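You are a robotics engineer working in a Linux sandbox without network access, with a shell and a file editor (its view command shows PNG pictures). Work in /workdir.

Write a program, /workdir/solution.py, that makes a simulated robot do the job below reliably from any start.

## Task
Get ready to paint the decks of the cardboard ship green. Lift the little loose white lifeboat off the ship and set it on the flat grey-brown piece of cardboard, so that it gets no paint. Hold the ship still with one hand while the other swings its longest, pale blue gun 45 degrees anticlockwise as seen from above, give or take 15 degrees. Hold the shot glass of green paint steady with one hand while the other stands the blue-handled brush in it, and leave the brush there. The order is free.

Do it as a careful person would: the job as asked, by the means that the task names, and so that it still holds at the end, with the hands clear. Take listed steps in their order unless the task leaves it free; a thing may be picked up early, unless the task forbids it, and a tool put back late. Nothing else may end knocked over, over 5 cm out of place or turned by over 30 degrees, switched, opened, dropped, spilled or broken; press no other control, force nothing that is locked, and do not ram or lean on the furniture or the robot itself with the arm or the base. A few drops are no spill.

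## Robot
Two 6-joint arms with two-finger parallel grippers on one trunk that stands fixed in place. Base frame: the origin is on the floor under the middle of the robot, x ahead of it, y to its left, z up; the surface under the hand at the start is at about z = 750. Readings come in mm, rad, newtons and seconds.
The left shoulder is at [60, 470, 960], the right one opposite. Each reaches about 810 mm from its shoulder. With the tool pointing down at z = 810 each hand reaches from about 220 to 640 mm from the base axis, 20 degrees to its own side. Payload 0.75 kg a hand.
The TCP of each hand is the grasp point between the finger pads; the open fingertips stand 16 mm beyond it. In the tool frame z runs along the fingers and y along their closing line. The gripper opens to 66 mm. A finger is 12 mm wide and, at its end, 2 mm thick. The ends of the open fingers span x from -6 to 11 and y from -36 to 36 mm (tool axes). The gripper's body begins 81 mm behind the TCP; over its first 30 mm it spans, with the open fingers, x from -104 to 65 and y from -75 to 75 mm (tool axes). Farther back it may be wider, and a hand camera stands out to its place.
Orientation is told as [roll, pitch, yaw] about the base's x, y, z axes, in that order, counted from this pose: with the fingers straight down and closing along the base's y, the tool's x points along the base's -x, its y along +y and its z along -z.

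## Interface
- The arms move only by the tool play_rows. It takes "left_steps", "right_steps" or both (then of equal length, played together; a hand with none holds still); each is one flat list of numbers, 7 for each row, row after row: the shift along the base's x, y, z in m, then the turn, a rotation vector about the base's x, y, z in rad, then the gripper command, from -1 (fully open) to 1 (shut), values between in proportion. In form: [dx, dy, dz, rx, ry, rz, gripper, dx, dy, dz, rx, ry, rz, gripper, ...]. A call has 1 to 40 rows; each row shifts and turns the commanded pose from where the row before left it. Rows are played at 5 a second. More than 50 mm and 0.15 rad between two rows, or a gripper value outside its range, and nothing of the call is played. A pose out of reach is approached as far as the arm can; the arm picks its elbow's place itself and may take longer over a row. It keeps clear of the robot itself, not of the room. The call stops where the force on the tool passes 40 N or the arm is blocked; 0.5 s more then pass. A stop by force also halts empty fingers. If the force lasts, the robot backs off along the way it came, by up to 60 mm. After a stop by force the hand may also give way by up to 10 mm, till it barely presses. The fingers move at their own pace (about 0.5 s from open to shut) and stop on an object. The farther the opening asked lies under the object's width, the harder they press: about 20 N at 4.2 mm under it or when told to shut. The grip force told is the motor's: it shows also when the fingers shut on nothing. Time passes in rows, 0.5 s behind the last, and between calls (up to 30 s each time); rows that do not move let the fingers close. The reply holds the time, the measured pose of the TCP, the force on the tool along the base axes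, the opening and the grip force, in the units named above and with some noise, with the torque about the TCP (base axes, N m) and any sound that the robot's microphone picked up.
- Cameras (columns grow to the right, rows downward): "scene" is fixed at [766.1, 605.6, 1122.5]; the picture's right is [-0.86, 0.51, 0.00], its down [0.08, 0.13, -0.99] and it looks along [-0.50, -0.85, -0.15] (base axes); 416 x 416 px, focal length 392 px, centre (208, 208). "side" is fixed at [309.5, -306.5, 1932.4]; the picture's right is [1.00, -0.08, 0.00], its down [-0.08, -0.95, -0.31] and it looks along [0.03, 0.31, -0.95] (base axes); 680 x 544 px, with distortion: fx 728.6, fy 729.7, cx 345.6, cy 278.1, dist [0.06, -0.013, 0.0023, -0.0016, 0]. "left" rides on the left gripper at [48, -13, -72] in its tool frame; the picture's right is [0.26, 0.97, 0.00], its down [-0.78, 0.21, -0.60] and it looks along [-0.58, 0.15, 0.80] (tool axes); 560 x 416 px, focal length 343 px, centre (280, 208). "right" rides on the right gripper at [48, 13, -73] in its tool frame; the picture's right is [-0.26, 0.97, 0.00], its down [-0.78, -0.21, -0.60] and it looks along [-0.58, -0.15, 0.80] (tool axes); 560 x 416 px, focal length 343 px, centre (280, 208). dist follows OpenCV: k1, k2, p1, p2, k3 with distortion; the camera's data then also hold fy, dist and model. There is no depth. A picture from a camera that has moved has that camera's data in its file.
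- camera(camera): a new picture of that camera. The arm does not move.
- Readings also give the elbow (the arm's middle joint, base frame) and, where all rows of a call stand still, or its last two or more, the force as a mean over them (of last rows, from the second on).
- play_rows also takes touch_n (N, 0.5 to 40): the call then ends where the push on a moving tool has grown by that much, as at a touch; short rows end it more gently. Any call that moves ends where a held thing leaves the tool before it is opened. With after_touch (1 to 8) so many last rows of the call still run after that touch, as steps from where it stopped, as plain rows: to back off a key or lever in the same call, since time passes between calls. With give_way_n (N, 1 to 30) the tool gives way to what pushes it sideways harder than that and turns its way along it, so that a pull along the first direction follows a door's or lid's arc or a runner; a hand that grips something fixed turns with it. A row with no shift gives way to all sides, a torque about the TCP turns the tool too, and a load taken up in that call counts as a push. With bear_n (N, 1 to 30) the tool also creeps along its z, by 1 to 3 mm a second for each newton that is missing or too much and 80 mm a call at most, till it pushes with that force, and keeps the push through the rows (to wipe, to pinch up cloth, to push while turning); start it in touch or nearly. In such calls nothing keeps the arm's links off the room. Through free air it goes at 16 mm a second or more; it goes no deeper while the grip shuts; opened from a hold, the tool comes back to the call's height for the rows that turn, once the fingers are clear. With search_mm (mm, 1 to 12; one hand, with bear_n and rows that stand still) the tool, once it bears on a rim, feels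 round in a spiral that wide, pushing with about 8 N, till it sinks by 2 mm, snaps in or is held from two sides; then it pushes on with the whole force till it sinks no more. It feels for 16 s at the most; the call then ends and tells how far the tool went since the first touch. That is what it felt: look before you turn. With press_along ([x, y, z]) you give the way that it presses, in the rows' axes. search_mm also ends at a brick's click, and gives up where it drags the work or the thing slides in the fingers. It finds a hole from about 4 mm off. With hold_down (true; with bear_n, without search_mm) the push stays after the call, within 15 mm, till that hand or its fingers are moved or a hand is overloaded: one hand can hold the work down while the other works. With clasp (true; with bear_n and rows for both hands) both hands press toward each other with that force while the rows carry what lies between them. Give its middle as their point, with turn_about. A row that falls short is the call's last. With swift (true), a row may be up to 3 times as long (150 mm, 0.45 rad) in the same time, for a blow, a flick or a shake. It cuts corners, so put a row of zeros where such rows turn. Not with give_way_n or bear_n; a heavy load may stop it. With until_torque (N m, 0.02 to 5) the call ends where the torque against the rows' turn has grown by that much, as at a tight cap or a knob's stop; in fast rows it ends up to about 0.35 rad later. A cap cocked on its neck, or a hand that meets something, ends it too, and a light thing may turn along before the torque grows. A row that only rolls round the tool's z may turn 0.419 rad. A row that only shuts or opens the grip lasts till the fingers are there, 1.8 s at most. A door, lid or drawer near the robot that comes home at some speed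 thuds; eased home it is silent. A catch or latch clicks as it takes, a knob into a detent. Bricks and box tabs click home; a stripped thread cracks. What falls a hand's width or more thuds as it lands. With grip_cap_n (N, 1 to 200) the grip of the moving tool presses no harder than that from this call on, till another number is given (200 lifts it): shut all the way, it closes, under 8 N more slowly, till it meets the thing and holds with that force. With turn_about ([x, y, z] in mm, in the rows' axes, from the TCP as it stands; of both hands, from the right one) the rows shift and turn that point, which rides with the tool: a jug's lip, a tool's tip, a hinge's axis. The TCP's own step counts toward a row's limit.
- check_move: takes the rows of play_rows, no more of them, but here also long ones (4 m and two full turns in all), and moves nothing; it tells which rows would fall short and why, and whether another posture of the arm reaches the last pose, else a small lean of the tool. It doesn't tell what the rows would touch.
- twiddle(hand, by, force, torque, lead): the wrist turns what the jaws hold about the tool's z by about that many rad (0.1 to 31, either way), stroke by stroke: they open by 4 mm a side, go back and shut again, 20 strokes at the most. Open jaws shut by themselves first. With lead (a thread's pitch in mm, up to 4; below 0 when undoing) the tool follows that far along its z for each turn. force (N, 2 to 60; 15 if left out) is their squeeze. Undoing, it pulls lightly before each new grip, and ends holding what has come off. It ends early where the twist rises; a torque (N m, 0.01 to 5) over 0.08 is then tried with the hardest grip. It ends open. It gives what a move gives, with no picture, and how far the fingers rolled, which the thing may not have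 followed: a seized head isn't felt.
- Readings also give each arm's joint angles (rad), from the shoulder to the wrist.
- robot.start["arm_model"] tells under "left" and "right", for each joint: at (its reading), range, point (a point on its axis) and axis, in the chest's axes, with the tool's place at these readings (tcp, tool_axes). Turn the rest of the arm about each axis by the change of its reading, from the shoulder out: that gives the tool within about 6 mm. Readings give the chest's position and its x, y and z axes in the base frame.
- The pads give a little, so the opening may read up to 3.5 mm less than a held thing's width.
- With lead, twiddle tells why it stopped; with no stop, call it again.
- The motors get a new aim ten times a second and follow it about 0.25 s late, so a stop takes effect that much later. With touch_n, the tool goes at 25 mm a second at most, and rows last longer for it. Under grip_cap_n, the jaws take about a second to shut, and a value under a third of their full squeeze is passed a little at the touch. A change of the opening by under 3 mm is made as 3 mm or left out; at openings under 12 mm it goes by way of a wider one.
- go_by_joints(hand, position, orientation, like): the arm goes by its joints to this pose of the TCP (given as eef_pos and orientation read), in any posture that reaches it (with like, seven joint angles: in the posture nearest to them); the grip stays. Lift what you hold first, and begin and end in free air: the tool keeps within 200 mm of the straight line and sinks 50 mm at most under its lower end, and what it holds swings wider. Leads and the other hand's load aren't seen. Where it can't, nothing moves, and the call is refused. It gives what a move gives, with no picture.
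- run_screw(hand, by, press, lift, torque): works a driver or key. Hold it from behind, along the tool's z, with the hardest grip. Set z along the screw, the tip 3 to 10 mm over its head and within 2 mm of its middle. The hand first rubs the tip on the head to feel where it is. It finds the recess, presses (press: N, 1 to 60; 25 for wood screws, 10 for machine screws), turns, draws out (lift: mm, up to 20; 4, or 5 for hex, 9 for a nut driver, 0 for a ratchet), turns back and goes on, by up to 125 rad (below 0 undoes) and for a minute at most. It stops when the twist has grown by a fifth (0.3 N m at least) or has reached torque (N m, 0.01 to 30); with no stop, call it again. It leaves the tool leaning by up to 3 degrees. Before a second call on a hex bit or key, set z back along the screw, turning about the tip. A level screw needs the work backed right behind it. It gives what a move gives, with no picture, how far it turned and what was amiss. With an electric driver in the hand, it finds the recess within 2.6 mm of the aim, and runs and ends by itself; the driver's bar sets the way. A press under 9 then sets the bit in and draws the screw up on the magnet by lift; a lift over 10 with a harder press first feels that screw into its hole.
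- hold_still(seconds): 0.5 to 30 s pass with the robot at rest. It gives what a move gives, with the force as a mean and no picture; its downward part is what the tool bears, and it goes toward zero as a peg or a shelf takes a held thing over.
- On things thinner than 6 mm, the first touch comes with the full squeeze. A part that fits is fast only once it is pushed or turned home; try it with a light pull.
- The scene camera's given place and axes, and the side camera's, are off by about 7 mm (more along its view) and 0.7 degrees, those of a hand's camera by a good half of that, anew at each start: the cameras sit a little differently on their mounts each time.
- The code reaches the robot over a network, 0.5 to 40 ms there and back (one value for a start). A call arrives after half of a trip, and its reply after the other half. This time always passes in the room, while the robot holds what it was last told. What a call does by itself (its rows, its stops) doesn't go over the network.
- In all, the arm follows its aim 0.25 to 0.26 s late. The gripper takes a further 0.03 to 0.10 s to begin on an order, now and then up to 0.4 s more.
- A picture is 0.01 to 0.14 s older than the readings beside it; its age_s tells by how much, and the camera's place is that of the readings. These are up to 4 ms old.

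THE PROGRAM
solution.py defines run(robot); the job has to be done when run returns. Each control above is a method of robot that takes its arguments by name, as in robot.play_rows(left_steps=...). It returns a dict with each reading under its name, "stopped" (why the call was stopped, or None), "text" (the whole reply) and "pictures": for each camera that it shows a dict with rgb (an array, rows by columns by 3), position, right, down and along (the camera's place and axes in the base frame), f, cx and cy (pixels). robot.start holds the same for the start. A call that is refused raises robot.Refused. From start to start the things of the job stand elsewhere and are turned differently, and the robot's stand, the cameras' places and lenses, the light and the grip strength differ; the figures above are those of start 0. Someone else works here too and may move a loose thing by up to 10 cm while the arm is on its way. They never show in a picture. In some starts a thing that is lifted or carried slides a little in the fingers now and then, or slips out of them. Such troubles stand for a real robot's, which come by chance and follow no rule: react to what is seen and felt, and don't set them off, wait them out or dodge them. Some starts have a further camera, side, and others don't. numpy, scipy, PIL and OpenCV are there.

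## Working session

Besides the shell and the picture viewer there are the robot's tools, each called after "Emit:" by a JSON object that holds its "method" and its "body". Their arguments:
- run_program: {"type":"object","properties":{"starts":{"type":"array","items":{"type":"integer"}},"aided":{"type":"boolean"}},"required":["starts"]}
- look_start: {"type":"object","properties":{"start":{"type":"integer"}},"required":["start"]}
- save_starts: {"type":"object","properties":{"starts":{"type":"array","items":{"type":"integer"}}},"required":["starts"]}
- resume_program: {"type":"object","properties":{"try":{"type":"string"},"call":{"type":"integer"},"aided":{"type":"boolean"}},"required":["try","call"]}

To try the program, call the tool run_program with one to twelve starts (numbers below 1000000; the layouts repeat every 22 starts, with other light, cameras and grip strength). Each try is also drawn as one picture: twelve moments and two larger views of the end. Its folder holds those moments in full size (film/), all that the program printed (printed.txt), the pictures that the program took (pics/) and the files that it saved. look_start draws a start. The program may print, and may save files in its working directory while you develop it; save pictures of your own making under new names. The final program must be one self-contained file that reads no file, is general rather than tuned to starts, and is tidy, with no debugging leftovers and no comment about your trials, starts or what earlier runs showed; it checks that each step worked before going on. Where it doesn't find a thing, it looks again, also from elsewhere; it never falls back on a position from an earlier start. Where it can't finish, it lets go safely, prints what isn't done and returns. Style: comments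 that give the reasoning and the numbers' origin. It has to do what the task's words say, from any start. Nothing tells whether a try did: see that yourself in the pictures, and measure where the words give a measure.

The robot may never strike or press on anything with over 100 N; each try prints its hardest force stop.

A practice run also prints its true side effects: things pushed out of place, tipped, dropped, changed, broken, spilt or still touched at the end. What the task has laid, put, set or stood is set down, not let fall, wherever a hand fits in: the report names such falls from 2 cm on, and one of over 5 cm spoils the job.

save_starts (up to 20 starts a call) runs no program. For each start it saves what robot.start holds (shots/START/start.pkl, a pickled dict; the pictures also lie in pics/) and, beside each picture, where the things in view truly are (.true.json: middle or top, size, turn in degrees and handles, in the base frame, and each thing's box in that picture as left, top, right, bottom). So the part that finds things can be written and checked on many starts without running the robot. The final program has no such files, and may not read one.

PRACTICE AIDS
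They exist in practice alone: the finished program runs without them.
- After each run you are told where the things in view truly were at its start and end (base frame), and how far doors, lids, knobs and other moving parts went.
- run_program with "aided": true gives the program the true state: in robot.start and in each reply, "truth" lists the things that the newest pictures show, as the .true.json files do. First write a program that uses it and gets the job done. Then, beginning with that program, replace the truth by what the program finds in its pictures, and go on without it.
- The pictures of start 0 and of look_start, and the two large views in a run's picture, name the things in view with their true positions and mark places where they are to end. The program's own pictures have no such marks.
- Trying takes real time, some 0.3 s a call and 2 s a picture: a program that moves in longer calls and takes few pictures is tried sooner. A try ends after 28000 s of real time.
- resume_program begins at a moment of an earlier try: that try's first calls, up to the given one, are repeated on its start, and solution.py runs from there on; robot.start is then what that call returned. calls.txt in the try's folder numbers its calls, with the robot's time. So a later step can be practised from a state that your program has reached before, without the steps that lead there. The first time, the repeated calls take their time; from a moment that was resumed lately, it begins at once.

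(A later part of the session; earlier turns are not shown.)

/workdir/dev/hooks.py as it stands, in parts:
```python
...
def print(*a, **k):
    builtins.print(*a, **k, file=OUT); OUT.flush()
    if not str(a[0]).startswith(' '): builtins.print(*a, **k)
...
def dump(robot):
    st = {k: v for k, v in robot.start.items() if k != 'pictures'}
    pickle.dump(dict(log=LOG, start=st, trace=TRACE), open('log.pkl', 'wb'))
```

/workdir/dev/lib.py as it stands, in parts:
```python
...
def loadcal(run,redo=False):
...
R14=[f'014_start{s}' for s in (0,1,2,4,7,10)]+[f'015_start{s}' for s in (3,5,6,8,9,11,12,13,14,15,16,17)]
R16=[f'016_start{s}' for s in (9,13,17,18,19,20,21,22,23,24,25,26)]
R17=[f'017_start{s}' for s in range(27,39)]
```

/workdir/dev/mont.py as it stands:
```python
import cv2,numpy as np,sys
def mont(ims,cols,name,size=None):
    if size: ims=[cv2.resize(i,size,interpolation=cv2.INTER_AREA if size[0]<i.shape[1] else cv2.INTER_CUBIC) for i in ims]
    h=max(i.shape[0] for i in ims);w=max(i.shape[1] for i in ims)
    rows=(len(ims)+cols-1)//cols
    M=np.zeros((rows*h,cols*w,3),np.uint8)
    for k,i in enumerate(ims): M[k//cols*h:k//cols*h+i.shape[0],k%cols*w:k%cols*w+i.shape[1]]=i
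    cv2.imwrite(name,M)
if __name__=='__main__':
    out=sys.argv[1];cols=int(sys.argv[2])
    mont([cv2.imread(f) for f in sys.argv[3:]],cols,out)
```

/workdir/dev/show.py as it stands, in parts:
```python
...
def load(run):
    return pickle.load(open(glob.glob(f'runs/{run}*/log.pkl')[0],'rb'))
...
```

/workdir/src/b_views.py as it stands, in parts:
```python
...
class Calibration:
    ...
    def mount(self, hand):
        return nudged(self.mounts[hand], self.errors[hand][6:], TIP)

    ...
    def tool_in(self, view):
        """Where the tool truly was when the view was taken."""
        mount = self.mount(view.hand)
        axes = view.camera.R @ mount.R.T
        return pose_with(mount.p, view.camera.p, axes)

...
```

```bash
cd /workdir; cat src/e_arm.py
```

```text
# --------------------------------------------------------------------------------------
# Moving an arm.
# --------------------------------------------------------------------------------------

TRANSIT = 30.0  # clearance on the way: a long move may end 18 mm low before the sag is learnt


def backed(pose, distance):
    """The pose drawn back along the fingers."""
    return pose.shifted(-distance * pose.R[:, 2])


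def between(start, end, step):
    """Poses along a straight move, about step mm apart; a rad counts as 250 mm."""
    distance, angle = start.apart(end)
    count = int(max(distance, 250 * angle) / step) + 1
    return [start.toward(end, (k + 1) / count) for k in range(count)]


class Arm:
    """One arm, moved in true (calibrated) coordinates.

    A joint only follows once its command leads by enough to beat the friction, and sags
    besides. So each command is the wanted angle, plus the lead in the way that the joint is
    going, plus a sag that is learnt from where the joint came to rest before.
    """
    # Half of each joint's dead band, from slow moves there and back. It changes with the
    # posture; these are its low values, as too much lead makes a joint hunt.
    LEAD = np.array([0.10, 1.05, 0.2, 0.05, 0.15, 0.0]) * DEG

    def __init__(self, robot, hand, calibration, room):
        self.robot, self.hand, self.calibration, self.room = robot, hand, calibration, room
        self.chain = calibration.chains[hand]
        self.side = self.chain.signs[0]  # 1 for the right arm, -1 for the left
        self.other = None
        self.grip = -1.0
        self.load = np.zeros((0, 4))  # spheres round what the hand carries, tool frame
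        self.source = None  # the pose in which it picked that up
        self.bias = np.zeros(3)  # where the last picture showed the tool, less where the model has it
        self.sag = np.zeros(6)
        self.read(robot.start)
        self.rebase()

    def read(self, reply):
        # The tool's pose is read more finely than the joints, so they are worked out from it.
        axes = Rotation.from_euler("xyz", reply[self.hand + "_orientation"]).as_matrix() @ TOOL_DOWN
        self.reading = self.chain.solve(Pose(np.array(reply[self.hand + "_eef_pos"]), axes))
        self.gap = reply[self.hand + "_finger_gap"]

    def rebase(self):
        """At the start and after a stop, the command stands where the arm is."""
        self.command = self.chain.pose(self.reading)
        self.going = np.zeros(6)

    @property
    def joints(self):
        return self.reading + self.calibration.offsets(self.hand)

    @property
    def pose(self):
        return self.chain.pose(self.joints).shifted(self.bias)

    def solve(self, pose):
        return self.chain.solve(pose.shifted(-self.bias))

    def posture(self, pose):
        joints = self.solve(pose)
        if self.chain.ease(joints) < -0.1:
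            raise Trouble(f"the {self.hand} hand can't reach {np.round(pose.p)}")
        return joints

    def bearing(self, point):
        """The azimuth in which the arm reaches for a point."""
        return azimuth_of(point - self.chain.shoulder)

    def spheres(self, joints, gap=None):
        tool, points, _ = self.chain.links(joints)
        own = np.r_[hand_spheres(self.gap if gap is None else gap), self.load]
        return np.r_[moved(own, tool), rod(points[3], points[2], 45, 6)] + [*self.bias, 0]

    def clearance(self, joints, gap=None, without=()):
        spheres = self.spheres(joints, gap)
        least = self.room.clearance(spheres, without)
        if "other arm" not in without:
            least = min(least, gap_between(spheres, self.other.spheres(self.other.joints)))
        return least

    def leeway(self, poses, gap=None, without=(), margin=0.0):
        """The least room (mm) at these poses, beyond the margin. A joint that is 0.01 rad from
        the end of its range counts like 1 mm."""
        postures = [self.solve(pose) for pose in poses]
        ease = 100 * min(self.chain.ease(joints) for joints in postures)
        if ease < -10:
            return ease
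        return min(ease, min(self.clearance(joints, gap, without) for joints in postures) - margin)

    def play(self, commands, **options):
        """Plays commanded poses, a row each unless they are too far apart for that."""
        rows = []
        for command in commands:
            distance, angle = self.command.apart(command)
            parts = int(max(distance / 45, angle / 0.14)) + 1  # a row may be 50 mm and 0.15 rad
            rows += parts * [[*(command.p - self.command.p) / 1000 / parts,
                              *turn_vector(command.R @ self.command.R.T) / parts, self.grip]]
            self.command = command
        for k in range(0, len(rows), 40):
            steps = np.ravel(rows[k:k + 40]).tolist()
            try:
                reply = self.robot.play_rows(**{self.hand + "_steps": steps}, **options)
            except self.robot.Refused as refusal:
                self.rebase()
                raise Trouble(f"a move of the {self.hand} arm was refused ({refusal})")
            self.read(reply)
            if reply["stopped"] or any("as far as the arm can" in key for key in reply):
                self.rebase()
                raise Trouble(f"the {self.hand} arm was stopped ({reply['stopped'] or 'out of reach'})")

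    def follow(self, postures, learn=1.0):
        """Goes through true joint angles, resting every few rows to learn the sag anew."""
        for leg in np.array_split(postures, -(-len(postures) // 7)):
            offsets, before, commands = self.calibration.offsets(self.hand), self.joints, []
            for joints in leg:
                # The lead changes sides over the first 0.2 degrees of a move the other way.
                self.going = np.clip(self.going + (joints - before) / (0.1 * DEG), -1, 1)
                before = joints
                commands.append(self.chain.pose(joints - offsets + self.sag + self.going * self.LEAD))
            self.play(commands + commands[-1:])
            self.sag = np.clip(self.sag + learn * (leg[-1] - self.joints), -5 * DEG, 5 * DEG)

    def line(self, pose, step=12, learn=1.0):
        """Straight to a pose, at step mm a row."""
        self.follow([self.posture(pose) for pose in between(self.pose, pose, step)], learn)

    def approach(self, pose, start=None):
        """Along the line from start to a pose in ever shorter legs, each making good what the
        last one missed. The joints keep their way, and so their friction: this lands within 1 mm."""
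        start = start or self.pose
        for left in (0.6, 0.3, 0.12, 0.0):
            self.line(pose.toward(start, left), step=4, learn=0.7)
        if self.miss(pose) > 1.5:
            self.line(pose, learn=0.7)

    def relax(self):
        """Takes the lead off, under which the joints would creep on while the hand is to stay."""
        self.going = np.zeros(6)
        self.follow([self.joints], learn=0)

    def miss(self, pose):
        return np.linalg.norm(self.pose.to_base(TIP) - pose.to_base(TIP))

    def swing(self, start, end):
        """Postures of a move in which all joints turn evenly, the tool at most 28 mm a row."""
        distance, _ = self.chain.pose(start).apart(self.chain.pose(end))
        count = int(max(distance, 250 * np.abs(end - start).max()) / 28) + 1
        return list(np.linspace(start, end, count + 1)[1:])

    def travel(self, pose):
        """To a pose by the joints, which can't lead through a straight wrist. The shoulder is
        raised at either end as far as it takes to pass over everything."""
        start, end = self.joints, self.posture(pose)
        margin = min(TRANSIT, self.clearance(start) - 3, self.clearance(end) - 3)

        def routes():
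            for lifts in sorted(itertools.product((0, 0.1, 0.2, 0.35, 0.55), repeat=2), key=sum):
                a, b = start - [0, lifts[0], 0, 0, 0, 0], end - [0, lifts[1], 0, 0, 0, 0]
                yield [self.swing(*ends) for ends in ((start, a), (a, b), (b, end)) if np.any(np.subtract(*ends))]

        def leeway(route):
            return min(min(self.clearance(joints) - margin, 100 * self.chain.ease(joints) + 10)
                       for leg in route for joints in leg) if route else 0

        for leg in best_of(routes(), leeway, f"for the {self.hand} arm to get to {np.round(pose.p)}"):
            self.follow(leg)

    def park(self):
        """High up at its own side, clear of the table and of the other arm's work."""
        self.travel(Pose(np.array([300, -480 * self.side, 1090]), aim(0, 0)))

    def set_gap(self, gap, **options):
        """Moves the fingers and waits for them: they start up to 0.5 s late and take 0.5 s,
        or 1 s when their force is capped."""
        grip = float(np.clip(1 - 2 * gap / FULL_GAP, -1, 1))
        if grip != self.grip:
            self.grip = grip
            self.play([self.command] * (8 if options else 4), **options)

    def picture(self):
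        """A view from where the arm has come to rest."""
        self.read(self.robot.hold_still(seconds=0.5))
        picture = self.robot.camera(camera=self.hand)["pictures"][self.hand]
        return View(self.hand, picture, self.reading, self.gap)
```

```bash
cd /workdir; cat src/f_search.py
```

```text
# --------------------------------------------------------------------------------------
# Looking for the things.
# --------------------------------------------------------------------------------------

# Where the right hand looks from at first, mirrored for the left: place, then azimuth, tilt
# and roll in degrees. All are well over the mast, and each joint turns between them.
SURVEY = [((290, -230, 1030), 70, -12, 0), ((330, -190, 1010), 50, 5, -40), ((400, -260, 1020), 100, 12, 10),
          ((330, -50, 1015), 5, 10, 20), ((260, -90, 1040), 60, -15, 50), ((350, -340, 1050), 20, -8, -20)]
# The part of the table in front of both arms: its middle and half its size.
FIELD, FIELD_REACH = (430, -60), (290, 340)
MOVED = (120, 120)  # someone may move a thing by 10 cm
# The point of each thing to look at, and from how far all that is needed of it is in the picture.
SIGHTS = {"ship": ((-70, 0, 70), 170), "tower": ((-70, 0, 70), 170), "gun": (barrel(45), 150),
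          "lifeboat": ((0, 0, 0), 140), "panel": ((0, 0, 0), 170), "brush": ((60, 0, 0), 190),
          "glass": ((0, 0, 25), 150)}


class Eyes:
    """Keeps the room up to date. Each finder takes views, a centre and a reach, and gives the
    thing's pose or None. The least fits lie about midway between those of the thing in a poor
    view and those of the best other spot on the table."""

    def __init__(self, arms, calibration, room):
        self.arms, self.calibration, self.room = arms, calibration, room
        self.last = None  # the newest view
        self.finders = {"ship": self.ship, "tower": self.tower, "gun": self.gun, "lifeboat": self.lifeboat,
                        "panel": self.panel, "brush": self.brush, "glass": self.glass}

    def on_table(self, place):
        return np.array([place[0], place[1], self.calibration.table])

    def ship(self, views, centre, reach):
        near, near_fit = None, 0
        if "ship" in self.room:
            # Seen end on, it fits nearly as well a few mm ahead or astern; the toll keeps it in place.
            near, near_fit = SHIP_EDGES.fit(views, self.room["ship"], (6, 6, 0), 3 * DEG, 2, toll=0.02)
        if near_fit < 0.55:
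            pose, rough = SHIP_COLOURS.spot(views, self.on_table(centre), np.add(reach, 150),
                                            np.arange(0, 360, 4) * DEG, 4)
            pose, fit = SHIP_EDGES.fit(views, pose, (12, 12, 0), 5 * DEG, 3)
            if rough > 0.6 and fit > max(0.42, near_fit + 0.15):
                return pose
        return near if near_fit > 0.3 else None

    def tower(self, views, centre, reach):
        """From close astern it hides the rest of the ship. Its pose is the ship's, shifted to fit."""
        pose, fit = TOWER_EDGES.fit(views, self.room["ship"], (0, 6, 0), 0, 1)
        return pose if fit > 0.6 else self.note("ship", views)

    def gun(self, views, centre, reach):
        # From ahead, few of the ship's edges show; a barrel that fits then vouches for its old place.
        ship = self.ship(views, centre, reach) or self.room.get("ship")
        if ship:
            pose, _ = BARREL.fit(views, Pose(ship.to_base(GUN_PIVOT), ship.R), (0, 0, 0), 100 * DEG, 2)
            pose, fit = BARREL.fit(views, pose, (0, 3, 0), 0, 1)
            if fit > 0.3:
                self.room["ship"] = ship
                return pose

    def boat_places(self, views, centre, reach):
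        """Where the lifeboat may lie, with the views that are near enough: on the aft deck, on
        the panel, or fallen on the table."""
        def near(point):
            return [view for view in views if view.sees(point) and np.linalg.norm(view.camera.p - point) < 300]

        deck = standing(-152, 0, DECK, 0)
        if near(self.room["ship"].carry(deck).p) and self.note("ship", views):
            deck = self.room["ship"].carry(deck)
            yield near(deck.p), deck, (36, 20, 0)
        if "panel" in self.room:
            yield near(self.room["panel"].p), self.room["panel"].shifted(PANEL * UP), (66, 40, 0)
        spot, _ = BOAT_COLOURS.spot(views, self.on_table(centre), reach, np.arange(0, 180, 10) * DEG, 2)
        yield near(spot.p), spot, (6, 6, 0)

    def lifeboat(self, views, centre, reach):
        for near, middle, extent in self.boat_places(views, centre, reach):
            pose, rough = BOAT_HULLS[0].fit(near, middle, extent, np.pi, 2)
            pose, fit = max((BOAT_EDGES.fit(near, pose.carry(standing(0, 0, 0, end)), (5, 4, 0), 12 * DEG, 1)
                             for end in (0, np.pi)), key=lambda found: found[1])
            if (rough + fit) / 2 > 0.53 and np.mean(
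                    [sample(view.shade("white"), view.pixels(pose.to_base(BOAT_WHITE))) > 0.5 for view in near]) > 0.5:
                return pose

    def panel(self, views, centre, reach):
        pose, fit = PANEL_COLOURS.spot(views, self.on_table(centre), reach, np.arange(0, 180, 5) * DEG, 3)
        if "panel" in self.room:
            # A view of only a part fits many places; the old one stands unless it fits clearly worse.
            old = self.room["panel"]
            near, near_fit = PANEL_COLOURS.spot(views, old.p, (5, 5), [heading(old)], 3)
            if near_fit > fit - 0.05:
                pose, fit = near, near_fit
        return pose if fit > 0.22 else None

    def brush(self, views, centre, reach):
        pose, _ = BRUSH_COLOURS.spot(views, self.on_table(centre), reach, np.arange(0, 360, 2) * DEG, 2)
        pose, fit = BRUSH_RODS.fit(views, pose.shifted(BRUSH_AXIS * UP), (6, 4, 0), 2 * DEG, 1)
        # Unless the bristles are seen, the handle alone may be taken the wrong way round.
        if fit > 0.35 and BRISTLES.fit(views, pose)[1] > 0.3:
            return pose

    def glass(self, views, centre, reach):
        pose, rough = GLASS_COLOURS.spot(views, self.on_table(centre), reach, [0], 2)
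        pose, fit = GLASS_EDGES.fit(views, pose, (8, 8, 0), 0, 1)
        return pose if rough > 0.3 and fit > 0.4 else None

    def brush_turn(self, arm, held):
        """The angle by which the brush has turned between the pads. The hand's camera sits 13 mm
        beside their middle plane, so the handle's line in its picture tells that, to 2 degrees."""
        view, mount = self.look(arm), self.calibration.mount(arm.hand)
        rows = np.arange(3, 115)  # these show the handle behind the fingertips
        count, blots, sizes, _ = cv2.connectedComponentsWithStats((view.shade("blue")[rows] > 0.5).astype(np.uint8))
        handle = blots == 1 + sizes[1:, cv2.CC_STAT_AREA].argmax() if count > 1 else blots > 0
        if handle.any(1).mean() < 0.9:
            raise Trouble("the brush's handle is not seen between the fingers")
        rows, handle = rows[handle.any(1)], handle[handle.any(1)]
        slope = np.linalg.norm(cv2.Sobel(blur(np.sqrt(view.rgb.astype(np.float32)), 1.0), -1, 1, 0), axis=2)
        nudges = np.array(list(itertools.product(np.arange(-6, 6.1, 0.2), repeat=2)))
        sides = []
        for columns in (handle.argmax(1), handle.shape[1] - 1 - handle[:, ::-1].argmax(1)):
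            # The colour's border shifts with the light; the straight line of steepest change does not.
            lines = np.polyval(np.polyfit(rows, columns, 1), rows) + np.linspace(*nudges.T, len(rows), axis=1)
            sides.append(lines[sample(slope, np.dstack(np.broadcast_arrays(lines, rows))).sum(1).argmax()])
        ends = np.c_[np.mean(sides, 0), rows][[0, -1]]
        rays = np.c_[(ends - view.centre) / view.focal, [1, 1]] @ mount.R.T
        back, front = held.to_own(mount.p - rays * mount.p[1] / rays[:, 1:2])
        return azimuth_of(front - back) + 2 * DEG  # an unturned handle reads -2 degrees

    def brush_shift(self, arm, brush):
        """How far the brush lies off the given pose, across the line of sight; None if it is not there."""
        view = self.look(arm)
        along, ferrule = brush.R[:, 0], brush.to_base(FERRULE)
        across = unit(np.cross(view.camera.p - ferrule, along))
        frame = Pose(ferrule, np.c_[along, across, np.cross(along, across)])
        found, fit = HANDLE_END.fit([view], frame, (18, 12, 0), 15 * DEG, 1.5, toll=0.005)
        return found.p - ferrule if fit > 0.27 else None

    def tour(self, arm, round_):
        """Brings the hand to each of the survey's viewpoints; each round has other ones."""
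        for (x, y, z), azimuth, tilt, roll in SURVEY:
            place = np.array([x, arm.side * (y + 10) - 10, z + 15 * round_])
            arm.travel(Pose(place, aim(arm.side * (azimuth - 12 * round_) * DEG, tilt * DEG, arm.side * roll * DEG)))
            yield

    def survey(self):
        """Calibrates both arms and finds what stands on the table."""
        views, names = [], ("ship", "gun", "panel", "brush", "glass")
        for round_ in range(3):
            for arm in self.arms:
                arm.other.park()
                views += [arm.picture() for _ in self.tour(arm, round_)]
            self.arms[-1].park()
            self.calibration.start(views)
            self.room["table"] = standing(0, 0, self.calibration.table, 0)
            # A good calibration leaves the fingertips about 1 mm in doubt.
            sound = all(self.calibration.uncertainty(arm.hand, arm.joints) < 3 for arm in self.arms)
            if sound and all([self.note(name, views, FIELD, FIELD_REACH) for name in names]):
                return
        if not sound or "ship" not in self.room:
            raise Trouble("the cameras don't show the table and the ship well enough")

    def note(self, name, views, centre=None, reach=MOVED):
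        """Seeks a thing in these views, near its last place unless told otherwise."""
        pose = self.finders[name](views, self.room[name].p if centre is None else centre, reach)
        if pose:
            self.room[name] = pose
        return pose

    def look(self, arm):
        view = self.last = arm.picture()
        self.calibration.add(view)
        arm.bias = self.calibration.tool_in(view).p - arm.chain.pose(arm.joints).p
        return view

    def look_at(self, arm, point, distance=150, aside=0.0):
        """A view of a point this far ahead of the fingers, in the free part of the picture."""
        ahead = np.array([-0.35, 0, 1]) * distance
        options = (pose_with(ahead, point, aim(arm.bearing(point) + arm.side * (aside + more) * DEG, tilt * DEG))
                   for more in (0, 20, -20, 40) for tilt in (20, 35, 5, 45))
        arm.travel(best_of(options, lambda pose: arm.leeway([pose], margin=TRANSIT), "to look from"))
        return self.look(arm)

    def search(self, name, arm):
        """Looks round a thing's last place from several sides, and then over the whole field."""
        views = []
        if name in self.room:
            point, distance = SIGHTS[name]
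            for farther, aside in ((1, 15), (1.4, -15), (1.2, 50)):
                views.append(self.look_at(arm, self.room[name].to_base(point), farther * distance, aside))
                if self.note(name, views[-1:]) or len(views) > 1 and self.note(name, views, reach=(250, 250)):
                    return self.room[name]
        views += [self.look(arm) for _ in self.tour(arm, 0)]
        if not self.note(name, views, FIELD, FIELD_REACH):
            raise Trouble(f"the {name} is not to be seen")
        return self.room[name]
```

```bash
cd /workdir; cat src/g_job.py
```

```text
# --------------------------------------------------------------------------------------
# The job.
# --------------------------------------------------------------------------------------

STANDOFF = 35.0  # the last look is from this far: near, but the fingers are still clear
GENTLE, FIRM = 10.0, 200.0  # grip forces (N): for cardboard and glass, and no limit
# What the fingers read when they hold each thing; their pads give up to 3.5 mm.
WIDTHS = {"lifeboat": (8, 20), "ship": (16, 28), "brush": (3, 10), "glass": (35, 45)}


def low_grasp(point, axes, height):
    """The pose whose fingertips are centred over a point, their low corners this far above it."""
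    pose = pose_with(TIP, point, axes)
    corners = pose.to_base(FINGER_OUTLINE[1:3])
    return pose.shifted((point[2] + height - corners[:, 2].min()) * UP)


def straight_in(pose):
    """A way in along the fingers: where the hand takes its last look, and where it ends."""
    return backed(pose, STANDOFF), pose


class Job:
    def __init__(self, robot):
        calibration = Calibration({hand: Chain(robot.start, hand) for hand in ("right", "left")})
        self.room = Room(table=standing(0, 0, TABLE, 0), stand=standing(0, 0, TABLE, 0))
        self.arms = self.right, self.left = [Arm(robot, hand, calibration, self.room)
                                             for hand in calibration.chains]
        self.right.other, self.left.other = self.left, self.right
        self.eyes = Eyes(self.arms, calibration, self.room)
        self.gun_goal = None

    def close_in(self, arm, name, plan, gap):
        """Brings the fingers round a thing, on the way in that plan gives for where it is. The
        thing may have been moved meanwhile, so the hand looks again from close by."""
        for _ in range(5):
            lookout, pose = plan()
            arm.set_gap(FULL_GAP)
            arm.travel(backed(lookout, STANDOFF))
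            arm.line(lookout, step=6)
            seen = self.eyes.note(name, [self.eyes.look(arm)])
            if seen:
                start, end = plan()
                distance, angle = end.apart(pose)
                if distance < 8 and angle < 8 * DEG:
                    arm.set_gap(gap)
                    arm.approach(end, start)
                    return
            arm.line(backed(lookout, STANDOFF))
            if not seen:
                self.eyes.search(name, arm)
        raise Trouble(f"the {name} is never where it was seen before")

    def room_for(self, arm, way, gap, without=()):
        """The leeway of close_in on this way in."""
        lookout, pose = way
        return min(arm.leeway([pose, pose.toward(lookout, 0.5)], gap, without),
                   arm.leeway([lookout], FULL_GAP, without, 5),
                   arm.leeway([backed(lookout, STANDOFF)], FULL_GAP, without, 15))

    def shut_on(self, arm, name, force):
        arm.relax()
        arm.set_gap(0, grip_cap_n=force)
        self.check_hold(arm, name)

    def check_hold(self, arm, name):
        if not WIDTHS[name][0] < arm.gap < WIDTHS[name][1]:
            raise Trouble(f"the {arm.hand} fingers are {arm.gap:.0f} mm apart, so they don't hold the {name}")

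    def release(self, arm, gap):
        arm.set_gap(gap)
        arm.load = arm.load[:0]
        arm.line(backed(arm.pose, 2 * STANDOFF), step=6)

    # ---- The lifeboat ----

    BOAT_GAP = 28.0  # 6 mm to spare on each side, and narrow enough to fit beside the ship's rail

    def boat_grasp(self):
        """Across the boat, the fingers leaning toward the bow so that the hand clears the mast."""
        arm, boat = self.right, self.room["lifeboat"]
        along = heading(boat)
        along += np.pi * (np.cos(along - arm.bearing(boat.p) - 30 * DEG) < 0)
        ways = (straight_in(low_grasp(boat.p + shift * level(along), aim(along + flip, tilt * DEG), 2))
                for flip in (0, np.pi) for shift in (0, -6, 6, -12, 12) for tilt in (25, 35, 15, 45, 0))
        return best_of(ways, lambda way: self.room_for(arm, way, self.BOAT_GAP), "to grasp the lifeboat")

    def boat_place(self, grasp, boat):
        """The hand's pose with the boat on the panel, as near its middle as there is room for."""
        arm, panel = self.right, self.room["panel"]
        swing = arm.bearing(panel.p) - arm.bearing(grasp.p)
        spots = sorted(itertools.product((0, 20, -20, 35, -35), (0, 12, -12)), key=np.linalg.norm)
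        poses = (pose_with(grasp.to_own(boat.p), panel.to_base([x, y, PANEL + 1]), about_z(swing + more * DEG) @ grasp.R)
                 for x, y in spots for more in (0, -15, 15, -30, 30, -45, 45))

        def leeway(pose):
            return arm.leeway([pose, pose.shifted(20 * UP), backed(pose, 2 * STANDOFF)], self.BOAT_GAP, ["table"], 12)

        return best_of(poses, leeway, "to set the lifeboat down")

    def carry_low(self, arm, end):
        """Sideways off the ship, then down and on close over the table, round what is in the way."""
        start = arm.pose
        onward, margin = azimuth_of(end.p - start.p), min(12, arm.clearance(arm.joints) - 1)

        def routes():
            for rise, distance, veer in itertools.product((0, 60), (0, 90, 130, 180), (0, 30, -30, 60, -60, 90)):
                out = start.shifted(distance * level(onward + veer * DEG))
                yield [start, out, out.shifted((end.p[2] + rise - out.p[2]) * UP), end.shifted(rise * UP), end]

        def leeway(route):
            return arm.leeway([pose for a, b in zip(route, route[1:]) for pose in between(a, b, 20)], margin=margin)

        route = best_of(routes(), leeway, "to carry the lifeboat")
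        for a, b in zip(route, route[1:]):
            if max(a.apart(b)) > 0.01:
                arm.line(b, step=14)

    def lift_boat(self):
        """Clear of what it lies on; first astern, if it lies under the small guns."""
        arm, astern = self.right, -self.room["ship"].R[:, 0]
        grasp = arm.pose
        aside = best_of((shift * astern for shift in range(0, 41, 10)),
                        lambda shift: arm.leeway([grasp.shifted(shift + 17 * UP)], margin=6), "to lift the lifeboat")
        if aside.any():
            arm.line(grasp.shifted(aside + 4 * UP), step=4)
        arm.line(grasp.shifted(aside + 17 * UP), step=4)

    def boat_is_on_panel(self):
        boat = self.eyes.search("lifeboat", self.right)
        if boat.p[2] > self.room["table"].p[2] + DECK / 2 or not self.eyes.note("panel", [self.eyes.last]):
            return False
        ends = self.room["panel"].to_own(boat.to_base([(-22, 0, 0), (22, 0, 0)]))
        return (np.abs(ends[:, :2]) < [67, 37]).all()  # 8 mm inside the panel's edges

    def move_lifeboat(self):
        arm = self.right
        if "panel" not in self.room:
            self.eyes.search("panel", arm)
        if self.boat_is_on_panel():
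            return
        self.close_in(arm, "lifeboat", self.boat_grasp, self.BOAT_GAP)
        self.shut_on(arm, "lifeboat", GENTLE)
        grasp, boat = arm.pose, self.room["lifeboat"]
        arm.source, arm.load = grasp, moved(rod((-17, 0, 5), (17, 0, 5), 6, 4), grasp.relate(boat))
        try:
            self.lift_boat()
            place = self.boat_place(grasp, boat)
            self.carry_low(arm, place.shifted(20 * UP))
            self.check_hold(arm, "lifeboat")
            arm.approach(place)
        finally:  # set down or lost, it is to be sought under the hand
            self.room["lifeboat"] = standing(*self.eyes.on_table(arm.pose.p), 0)
        self.release(arm, self.BOAT_GAP)
        arm.set_gap(FULL_GAP)
        if not self.boat_is_on_panel():
            raise Trouble("the lifeboat is not seen to lie within the cardboard's edges")

    # ---- The gun ----

    TOWER_GAP = 44.0  # the tower is 22 mm wide
    BARREL_GAPS = 26.0, 13.0  # to go round the barrel, and to push it without squeezing it

    def gun_angle(self):
        return wrap(heading(self.room["gun"]) - heading(self.room["ship"]))

    def tower_grasp(self):
        """From astern round the tower, between the bridge (105 mm up) and the platform (147)."""
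        tower = self.room["tower"]
        ways = (straight_in(pose_with(np.array([2, 0, 5]), tower.to_base([-11, 1.5, 125]),
                                      aim(heading(tower) - skew * DEG, tilt * DEG)))
                for skew in (0, 4, 8) for tilt in (65, 60, 70))
        return best_of(ways, lambda way: self.room_for(self.right, way, self.TOWER_GAP), "to hold the ship")

    def straddle(self, angle, axes):
        """The pose with the barrel, were it turned on by an angle, 10 mm deep between the fingers
        and 20 mm from its muzzle. Of the axes only the roll changes, to keep the fingers along it."""
        gun = self.room["gun"].carry(standing(0, 0, 0, angle))
        across = unit(np.cross(gun.R @ (barrel(1) - barrel(0)), axes[:, 2]))
        across *= np.sign(across @ axes[:, 1])
        return pose_with(TIP - [0, 0, 10], gun.to_base(barrel(55)), np.c_[np.cross(across, axes[:, 2]), across, axes[:, 2]])

    def push_barrel(self):
        arm, (wide, narrow) = self.left, self.BARREL_GAPS
        angle = self.gun_goal - self.gun_angle()
        facing = heading(self.room["gun"]) + angle / 2 + np.pi

        def leeway(axes):
            return min(self.room_for(arm, straight_in(self.straddle(share * angle, axes)), wide, ["gun"])
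                       for share in (0, 0.5, 1))

        axes = best_of((aim(facing + more * DEG, tilt * DEG) for more in (0, 10, 20, 30, 40) for tilt in (35, 45, 52)),
                       leeway, "to swing the gun")
        self.close_in(arm, "gun", lambda: straight_in(self.straddle(0, axes)), wide)
        arm.set_gap(narrow)
        angle = self.gun_goal - self.gun_angle()
        arc = np.linspace(0, angle + np.sign(angle) * 3 * DEG, 14)[1:]  # 3 degrees go into the fingers' play
        try:
            arm.follow([arm.posture(self.straddle(part, axes)) for part in arc], learn=0.7)
        finally:
            self.room["gun"] = self.room["gun"].carry(standing(0, 0, 0, angle))
        self.release(arm, wide)
        arm.set_gap(FULL_GAP)

    def swing_gun(self):
        if self.gun_goal is None:
            if "gun" not in self.room:
                self.eyes.search("gun", self.left)
            self.gun_goal = self.gun_angle() + 45 * DEG
        self.room["tower"] = self.eyes.search("ship", self.right)
        self.close_in(self.right, "tower", self.tower_grasp, self.TOWER_GAP)
        self.shut_on(self.right, "ship", GENTLE)
        for _ in range(3):
            self.push_barrel()
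            self.eyes.search("gun", self.left)
            if abs(self.gun_goal - self.gun_angle()) < 7 * DEG:  # half of what is allowed
                self.release(self.right, self.TOWER_GAP)
                return
        raise Trouble(f"the gun is still {abs(self.gun_goal - self.gun_angle()) / DEG:.0f} degrees off")

    # ---- The brush ----

    BRUSH_GAP = 30.0

    def brush_grasp(self):
        """Like a pen, near its balance point: the fingers lean toward the bristles."""
        brush = self.room["brush"]
        ways = (straight_in(low_grasp(brush.to_base([along, 0, -BRUSH_AXIS]), aim(heading(brush), tilt * DEG), 0.8))
                for along in (10, -10, 30, -35, 45) for tilt in (25, 32, 18, 10))
        return best_of(ways, lambda way: self.room_for(self.right, way, self.BRUSH_GAP, ["brush"]), "to grasp the brush")

    def glass_grasp(self, azimuth, tilt):
        """From the side, so that the mouth stays free. The last look is a steeper one: from the
        rim's own height there is no telling how far away the glass is."""
        middle = self.room["glass"].to_base([0, 0, 34])
        return (pose_with(np.array([-5, 0, 55]), middle, aim(azimuth, 32 * DEG)),
                pose_with(np.array([3, 0, 4]), middle, aim(azimuth, tilt)))

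    def dip_poses(self, held, spin, toward):
        """The right hand's poses with the brush over the glass, upright in it, and leaning."""
        upright = np.c_[-UP, np.cross(level(spin), -UP), level(spin)]
        poses = []
        for back, height, lean in ((0, 72, 0), (0, 30, 0), (6, 10, 26 * DEG)):
            axes = turn(lean * np.cross(UP, level(toward))) @ upright @ held.R.T
            tip = self.room["glass"].p - back * level(toward) + height * UP
            poses.append(pose_with(held.to_base(BRUSH_TIP), tip, axes))
        return poses

    def dip_plan(self, held):
        """Directions for both hands that leave them the most room."""
        right, left, glass = self.right, self.left, self.room["glass"]
        apart = ["glass", "table", "other arm"]
        holds = []
        for more, tilt in itertools.product(range(-60, 61, 15), (64, 56)):
            direction = left.bearing(glass.p) + more * DEG, tilt * DEG
            lookout, pose = self.glass_grasp(*direction)
            spare = left.leeway([pose, pose.toward(lookout, 0.5), lookout, backed(pose, 2 * STANDOFF)], FULL_GAP, apart)
            if spare > 0:
                holds.append((spare, direction, left.spheres(left.solve(pose), FULL_GAP)))
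        best, most = None, 0
        for spin, side in itertools.product(np.arange(0, 360, 10) * DEG, (0, np.pi)):
            poses = self.dip_poses(held, spin, spin + side)
            spare = right.leeway(poses + [backed(poses[-1], 2 * STANDOFF)], 44, apart)
            if spare > most:
                spheres = np.concatenate([right.spheres(right.solve(pose), 44) for pose in poses])
                spheres = spheres[np.linalg.norm(spheres[:, :3] - glass.p, axis=1) > 100]
                for hold_spare, direction, hold in holds:
                    least = min(spare, hold_spare, gap_between(spheres, hold))
                    if least > most:
                        best, most = ((spin, spin + side), direction), least
        if best is None:
            raise Trouble("there is no room to stand the brush in the glass")
        return best

    def pick_up_brush(self):
        """Returns the brush's pose in the hand, its z along the fingers' closing line."""
        arm = self.right
        self.eyes.search("brush", arm)
        self.close_in(arm, "brush", self.brush_grasp, self.BRUSH_GAP)
        self.shut_on(arm, "brush", FIRM)
        arm.source, lying = arm.pose, arm.pose.relate(self.room.pop("brush"))
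        along = unit(lying.R[:, 0] * [1, 0, 1])
        held = Pose(lying.p * [1, 0, 1], np.c_[along, np.cross([0, 1, 0], along), [0, 1, 0]])
        arm.load = moved(rod((-124, 0, 0), (123, 0, 0), 4, 20), held)
        arm.line(arm.source.shifted(60 * UP), step=6)
        self.check_hold(arm, "brush")
        return held

    def hold_glass(self, direction):
        arm = self.left
        self.close_in(arm, "glass", lambda: self.glass_grasp(*direction), FULL_GAP)
        self.shut_on(arm, "glass", GENTLE)
        # The fingers have drawn the glass midway between them.
        glass, across = self.room["glass"], arm.pose.R[:, 1] * [1, 1, 0]
        self.room["glass"] = glass.shifted(across * (across @ (arm.pose.p - glass.p)))

    def insert_brush(self, held, dip):
        """Leans the brush in the glass, and returns its pose in the hand. It may have slid on the
        way: the hand's own camera shows a turn, and the other hand's shows how deep it is."""
        right = self.right
        right.travel(self.dip_poses(held, *dip)[0].shifted(30 * UP))
        angle = self.eyes.brush_turn(right, held)
        if abs(angle) > 6 * DEG:  # less may be an error of measurement, and still hits the mouth
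            pads = held.to_own(TIP) * [1, 0, 0]
            held = held.carry(pose_with(pads, pads, about_z(angle)))
        over, inside, _ = self.dip_poses(held, *dip)
        right.line(over, step=6)
        right.approach(inside, over)
        shift = self.eyes.brush_shift(self.left, right.pose.carry(held))
        if shift is None:
            raise Trouble("the brush is not seen to enter the glass")
        held = held.shifted(shift @ right.pose.R)
        right.approach(self.dip_poses(held, *dip)[-1])
        return held

    def stand_brush(self):
        right, left = self.right, self.left
        left.park()
        held = self.pick_up_brush()
        dip, direction = self.dip_plan(held)
        self.hold_glass(direction)
        held = self.insert_brush(held, dip)
        brush = self.room["brush"] = right.pose.carry(held)
        for gap in (14, 20, 27, 35):  # by steps, so that it sinks against the rim without a knock
            right.set_gap(gap)
        self.release(right, 44)
        right.set_gap(FULL_GAP)
        self.release(left, FULL_GAP)
        if all(self.eyes.brush_shift(arm, brush) is None for arm in (left, right)):
            raise Trouble("the brush is not seen to stand in the glass")

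    # ---- All of it ----

    def let_go(self, arm):
        """After trouble: lays back what the hand still carries, opens it and withdraws it."""
        if len(arm.load) and 3 < arm.gap < 20:
            arm.line(arm.pose.shifted(60 * UP))
            arm.travel(arm.source.shifted(40 * UP))
            arm.approach(arm.source)
        arm.load = arm.load[:0]
        if arm.grip > -1 or arm.clearance(arm.joints) < 10:
            self.release(arm, min(arm.gap + 20, FULL_GAP))
        arm.set_gap(FULL_GAP)

    def attempt(self, step, times):
        """Whether the step worked at one of so many tries."""
        for _ in range(times):
            try:
                step()
                return True
            except Trouble as trouble:
                print("Trouble:", trouble)
                for arm in self.arms:
                    try:
                        self.let_go(arm)
                    except Trouble as more:
                        print("Trouble in letting go:", more)
        return False

    def work(self):
        """Returns what is not done. The brush comes last, as it stands high and is easily knocked."""
        steps = {"the lifeboat is not on the cardboard": self.move_lifeboat,
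                 "the gun is not swung by 45 degrees": self.swing_gun,
                 "the brush does not stand in the glass": self.stand_brush}
        if self.attempt(self.eyes.survey, 2):
            ship = self.room["ship"]
            self.room["lifeboat"] = Pose(ship.to_base([-152, 0, DECK]), ship.R)
            steps = {what: step for what, step in steps.items() if not self.attempt(step, 4)}
        for arm in self.arms:
            self.attempt(arm.park, 2)
        return list(steps)


def run(robot):
    undone = Job(robot).work()
    print("Not done: " + "; ".join(undone) + "." if undone else "All three steps are done and checked.")
```

```bash
cd /workdir; cat dev/hooks.py dev/r1.py dev/build.sh dev/ed.py dev/sm.py dev/lib.py; cat dev/u11.py dev/u4.py; ls; ls runs 2>/dev/null | tail -30
```

```text
# ---- dev hooks ----
import pickle, time, traceback
LOG = []; TRACE = []; OUT = open('dev.txt', 'w')
import builtins
def print(*a, **k):
    builtins.print(*a, **k, file=OUT); OUT.flush()
    if not str(a[0]).startswith(' '): builtins.print(*a, **k)
def install(robot):
    np.set_printoptions(precision=1, suppress=True, linewidth=200)
    pic = Arm.picture
    def picture(self):
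        v = pic(self)
        LOG.append(dict(tag='s' if not self.calibration.mounts else str(len(LOG)), hand=v.hand, pic=dict(rgb=v.rgb, f=v.focal, cx=280., cy=208., position=v.told.p, right=v.told.R[:, 0], down=v.told.R[:, 1], along=v.told.R[:, 2]), joints=v.joints, gap=v.gap, room={k: tuple(p) for k, p in self.room.items()}))
        return v
    Arm.picture = picture
    rd = Arm.read
    def read(self, reply):
        rd(self, reply)
        TRACE.append(dict(n=len(LOG), t=reply['time'], hand=self.hand, reading=self.reading, gap=self.gap, stopped=reply.get('stopped'), load=len(self.load), sag=getattr(self, 'sag', None), sound=[(k, reply[k]) for k in reply if 'sound' in k], truth={t['name']: t for t in reply.get('truth', []) if t['name'] in ('lifeboat', 'flat paint brush', 'shot glass of paint', 'cardboard test panel', 'cardboard ship')}))
    Arm.read = read
    FITS = []
    for cls, name in ((Lines, 'fit'), (Colours, 'spot')):
        def wrapit(f, name):
            def g(self, *a, **k):
                r = f(self, *a, **k); FITS.append(f'{name[0]}{r[1]:.2f}'); return r
            return g
        setattr(cls, name, wrapit(getattr(cls, name), name))
    note = Eyes.note
    def note2(self, name, views, *a, **k):
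        old = self.room.get(name)
        r = note(self, name, views, *a, **k)
        if len(views) < 6 or not r: print(f' {len(LOG)-1}:{name}', *FITS, 'NONE' if not r else (r.p.round() if not old else f'd{old.to_own(r.p)[:2]} {wrap(heading(r)-heading(old))/DEG:.0f}'))
        FITS.clear()
        return r
    Eyes.note = note2
    for nm in ('brush_turn', 'brush_shift'):
        def wr(f, nm):
            def g(self, *a):
                r = f(self, *a); print(f' {len(LOG)-1}:{nm}', *FITS, r if r is None or nm != 'brush_turn' else round(r / DEG, 1)); FITS.clear(); return r
            return g
        setattr(Eyes, nm, wr(getattr(Eyes, nm), nm))
    app = Arm.approach
    def app2(self, pose, *a, **k):
        app(self, pose, *a, **k); print(' approach', self.hand, self.pose.to_base(TIP) - pose.to_base(TIP), 'bias', self.bias)
    Arm.approach = app2
    ch = Job.check_hold
    def ch2(self, arm, name):
        print(' hold', name, arm.gap); ch(self, arm, name)
    Job.check_hold = ch2
def dump(robot):
    st = {k: v for k, v in robot.start.items() if k != 'pictures'}
    pickle.dump(dict(log=LOG, start=st, trace=TRACE), open('log.pkl', 'wb'))
real_run = run
def run(robot):
    install(robot)
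    try: real_run(robot)
    except Exception: print(traceback.format_exc()[-900:])
    finally: dump(robot)
#!/bin/bash
cd /workdir; if [ -n "$1" ]; then cat src/*.py dev/hooks.py dev/$1.py > solution.py; else cat src/*.py > solution.py; fi; python -m py_compile solution.py && wc -l solution.py
def sub(f,a,b):
    s=open(f).read(); assert s.count(a)==1,(f,a,s.count(a)); open(f,'w').write(s.replace(a,b))
def between(f,a,b,new):
    s=open(f).read(); i=s.index(a); j=s.index(b,i) if b else len(s); open(f,'w').write(s[:i]+new+s[j:])
GE,B,C,R,A,F,G=('/workdir/src/'+n+'.py' for n in ('a_geometry','b_views','c_things','d_room','e_arm','f_search','g_job'))
import pickle,sys,glob,re,numpy as np
for d in sorted(glob.glob(f'/workdir/runs/{sys.argv[1]}_start*'),key=lambda s:int(s.split('start')[1])):
    try: D=pickle.load(open(d+'/log.pkl','rb'))
    except Exception: print(d,'no log'); continue
    T=D['trace']; txt=open(d+'/dev.txt').read().split('\n'); out=[]
    for l in txt:
        m=re.match(r' (\d+):(\w+) (.*) d\[ *(\S+) +(\S+) *\] (\S+)',l)
        if m and np.hypot(float(m[4]),float(m[5]))>9: out.append(f'{m[1]}:{m[2]} moved {float(m[4]):.0f},{float(m[5]):.0f}')
        if 'NONE' in l or 'None' in l or l.startswith(('Trouble','Not','Trace')): out.append(l.strip()[:110])
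        if ':brush_' in l: out.append(l.split(':brush_')[1])
        m=re.match(r' approach (\w+) \[(.*?)\]',l)
        if m and np.linalg.norm([float(a) for a in m[2].split()])>2: out.append('miss '+m[1][0]+' '+' '.join(m[2].split()))
        if 'hold lifeboat' in l: out.append(l.split()[-1])
    def series(n,f): return [f(t['truth'][n]) for t in T if n in t['truth']] or [0]
    gl=max(series('shot glass of paint',lambda b:b['foot_top_z'][0]))-750; sh=max(series('cardboard ship',lambda b:b['foot_top_z'][0]))-750
    bt=max(series('lifeboat',lambda b:b['tilt']))
    held=[t['truth']['flat paint brush']['foot_top_z'][0]-750 for t in T if t['hand']=='right' and t['gap']<9 and 'flat paint brush' in t['truth']]
    snd=[str(s[1])[:30] for t in T for s in t['sound'] if s[1]]
    print(d.split('start')[1],f'n{len(D["log"])} lift g{gl:.0f} s{sh:.0f} tilt{bt} tip{held[-1:]}',*out,*snd,sep=' | ')
import os; os.environ['OMP_NUM_THREADS']='1'
import glob,pickle,sys
sys.path.insert(0,'/workdir/dev')
from mont import mont
import __main__
for f in sorted(glob.glob('/workdir/src/*.py')):
    exec(compile(open(f).read(),f,'exec'),globals())
np.set_printoptions(precision=2,suppress=True,linewidth=200)
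def loadcal(run,redo=False):
    d=f'/workdir/runs/{run}'
    D=pickle.load(open(d+'/log.pkl','rb'))
    cal=Calibration({h:Chain(D['start'],h) for h in ('right','left')})
    V=[]
    for e in D['log']:
        v=View(e['hand'],e['pic'],e['joints'],e['gap']); v.tag=e['tag']; v.truth=e.get('truth'); V.append(v)
    if os.path.exists(d+'/cal.pkl') and not redo:
        c=pickle.load(open(d+'/cal.pkl','rb'))
        cal.errors,cal.table,cal.wood=c['errors'],c['table'],c['wood']; cal.mounts={h:Pose(*m) for h,m in c['mounts'].items()}
        for v,s in zip(V,c['slack']): v.slack=s; v.wood=cal.wood[v.hand]; v.mask_fingers(cal.mount(v.hand)); cal.place(v)
    else:
        cal.start([v for v in V if v.tag=='s'])
        for v in V:
            if v.tag!='s': cal.add(v)
        for v in V: cal.place(v)
        pickle.dump(dict(wood=cal.wood,errors=cal.errors,table=cal.table,mounts={h:tuple(m) for h,m in cal.mounts.items()},slack=[v.slack for v in V]),open(d+'/cal.pkl','wb'))
    return cal,V,D
def bgr(v): return v.rgb[:,:,::-1].copy()
RUNS=['007_start3','007_start4']+[f'011_start{s}' for s in (0,1,2,5,6,7,8,9,10,11)]
R14=[f'014_start{s}' for s in (0,1,2,4,7,10)]+[f'015_start{s}' for s in (3,5,6,8,9,11,12,13,14,15,16,17)]
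R16=[f'016_start{s}' for s in (9,13,17,18,19,20,21,22,23,24,25,26)]
R17=[f'017_start{s}' for s in range(27,39)]
from u4 import *
for r in R14:
    cal,V,D=loadcal(r); L=D['log']
    idx=[k for k,v in enumerate(V) if v.hand=='right' and v.gap<9]
    held=held_of(V,L,cal,idx[0]); B=Pose(*L[-1]['room']['brush'])
    E=Eyes([],cal,{}); out=[]
    class a: hand='right'
    for k in idx[1:]:
        E.look=lambda arm: V[k]; out.append(round(E.brush_turn(a,held)/DEG,1))
    E.look=lambda arm: V[idx[3]+2]
    print(r[4:],*out,B.R.T@E.brush_shift(a,B))
from lib import *
def held_of(V,L,cal,k0):
    tool=cal.tool_in(V[k0]); lying=tool.relate(Pose(*L[k0-1]['room']['brush']))
    along = unit(lying.R[:, 0] * [1, 0, 1])
    return Pose(lying.p * [1, 0, 1], np.c_[along, np.cross([0, 1, 0], along), [0, 1, 0]])
if __name__=='__main__':
  M=Rods(((76, 0, 0), (88, 0, 0), 7.2, GREEN_BLUE, 0.9, -1),BRISTLE_ROD, ((126, 0, 0), (136, 0, 0), 9, RED_GREEN, 0.7, -1),((82, 0, 0), (90, 0, 0), 9, RED_GREEN, 0.7, -1))
  ims=[]
  for r in R14:
    cal,V,D=loadcal(r); L=D['log']
    idx=[k for k,v in enumerate(V) if v.hand=='right' and v.gap<9]
    held=held_of(V,L,cal,idx[0])
    views=[V[k+1].seen_by(cal.tool_in(V[k])) for k in idx[2:4]]
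    p,f=M.fit(views,held,(14,30,10),0,2)
    t=[t for t in D['trace'] if t['n']==idx[3]+2 and 'flat paint brush' in t['truth']]
    tipb=cal.tool_in(V[idx[3]]).to_base(held.to_base(BRUSH_TIP)); g=Pose(*L[idx[3]]['room']['glass'])
    print(r[4:],held.to_own(p.p).round(1),round(f,2),[round(M.fit([v],p)[1],2) for v in views])
    if r==R14[0]: print(t[:1])
    v=views[1]; im=np.clip(bgr(v)*1.8,0,255).astype(np.uint8)
    for P,c in ((held,(0,0,255)),(p,(0,255,255))):
        for x in (76,92,126): cv2.circle(im,tuple(int(a) for a in v.pixels(P.to_base([x,0,0]))),3,c,-1)
    ims.append(im[::-1,::-1][:240,130:430].copy())
  mont(ims,6,'/workdir/view/a.png')
__pycache__
dev
pics
runs
shots
solution.py
src
start0
view
015_start17
015_start3
015_start5
015_start6
015_start8
015_start9
016_start13
016_start17
016_start18
016_start19
016_start20
016_start21
016_start22
016_start23
016_start24
016_start25
016_start26
016_start9
017_start27
017_start28
017_start29
017_start30
017_start31
017_start32
017_start33
017_start34
017_start35
017_start36
017_start37
017_start38
```

```bash
cd /workdir/dev; cat > v1.py <<'E'
from u4 import *
import sys
data=[]
for r in R14+R16+R17:
    cal,V,D=loadcal(r); L=D['log']
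    idx=[k for k,v in enumerate(V) if v.hand=='right' and v.gap<9]
    kb=max(k for k in range(idx[0]) if 'brush' in L[k]['room'] and V[k].hand=='right')
    tr=[t for t in D['trace'] if t['hand']=='right' and t['gap']<9 and t['n']>=kb and t['gap']>3 and t['n']==kb+1]
    for k in idx:
        v=V[k]; m=cal.mount('right')
        data.append(dict(run=r,k=k,rgb=v.rgb,wood=v.wood,f=v.focal,mount=tuple(m),gap=v.gap,first=k==idx[0],R=cal.tool_in(v).R))
    print(r,idx,flush=True)
pickle.dump(data,open('turnset.pkl','wb'))
E
time python v1.py 2>&1 | tail -30
```

```text
015_start12 [22, 23, 25, 27]
015_start13 [69, 70, 72, 74]
015_start14 [39, 40, 42, 44]
015_start15 [24, 25, 27, 29]
015_start16 [25, 26, 28, 30]
015_start17 [72, 73, 75, 77]
016_start9 [22]
016_start13 [28]
016_start17 [23]
016_start18 [23]
016_start19 [23]
016_start20 [23]
016_start21 [22]
016_start22 [22]
016_start23 [23]
016_start24 [23]
016_start25 [22]
016_start26 [23]
017_start27 [23]
017_start28 [22]
017_start29 [23]
017_start30 [23]
017_start31 [24]
017_start32 [22]
017_start33 [22]
017_start34 [22]
017_start35 [23]
017_start36 [22]
017_start37 [22]
017_start38 [22]
real	1m17.110s
user	1m20.363s
sys	0m1.449s
```

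```bash
cd /workdir/dev; cat > v2.py <<'E'
from lib import *
data=pickle.load(open('turnset.pkl','rb'))
ims=[]
for d in [d for d in data if d['run'][:3]=='017'][:8]:
    im=np.clip(d['rgb'][:,:,::-1]*1.4,0,255).astype(np.uint8)[:260,150:400]
    im=cv2.resize(im,None,fx=1.5,fy=1.5,interpolation=cv2.INTER_CUBIC)
    cv2.putText(im,d['run'][9:],(5,20),0,0.6,(0,255,255),2)
    ims.append(im)
mont(ims,4,'/workdir/view/a.png')
E
python v2.py
```

```text
(no output)
```

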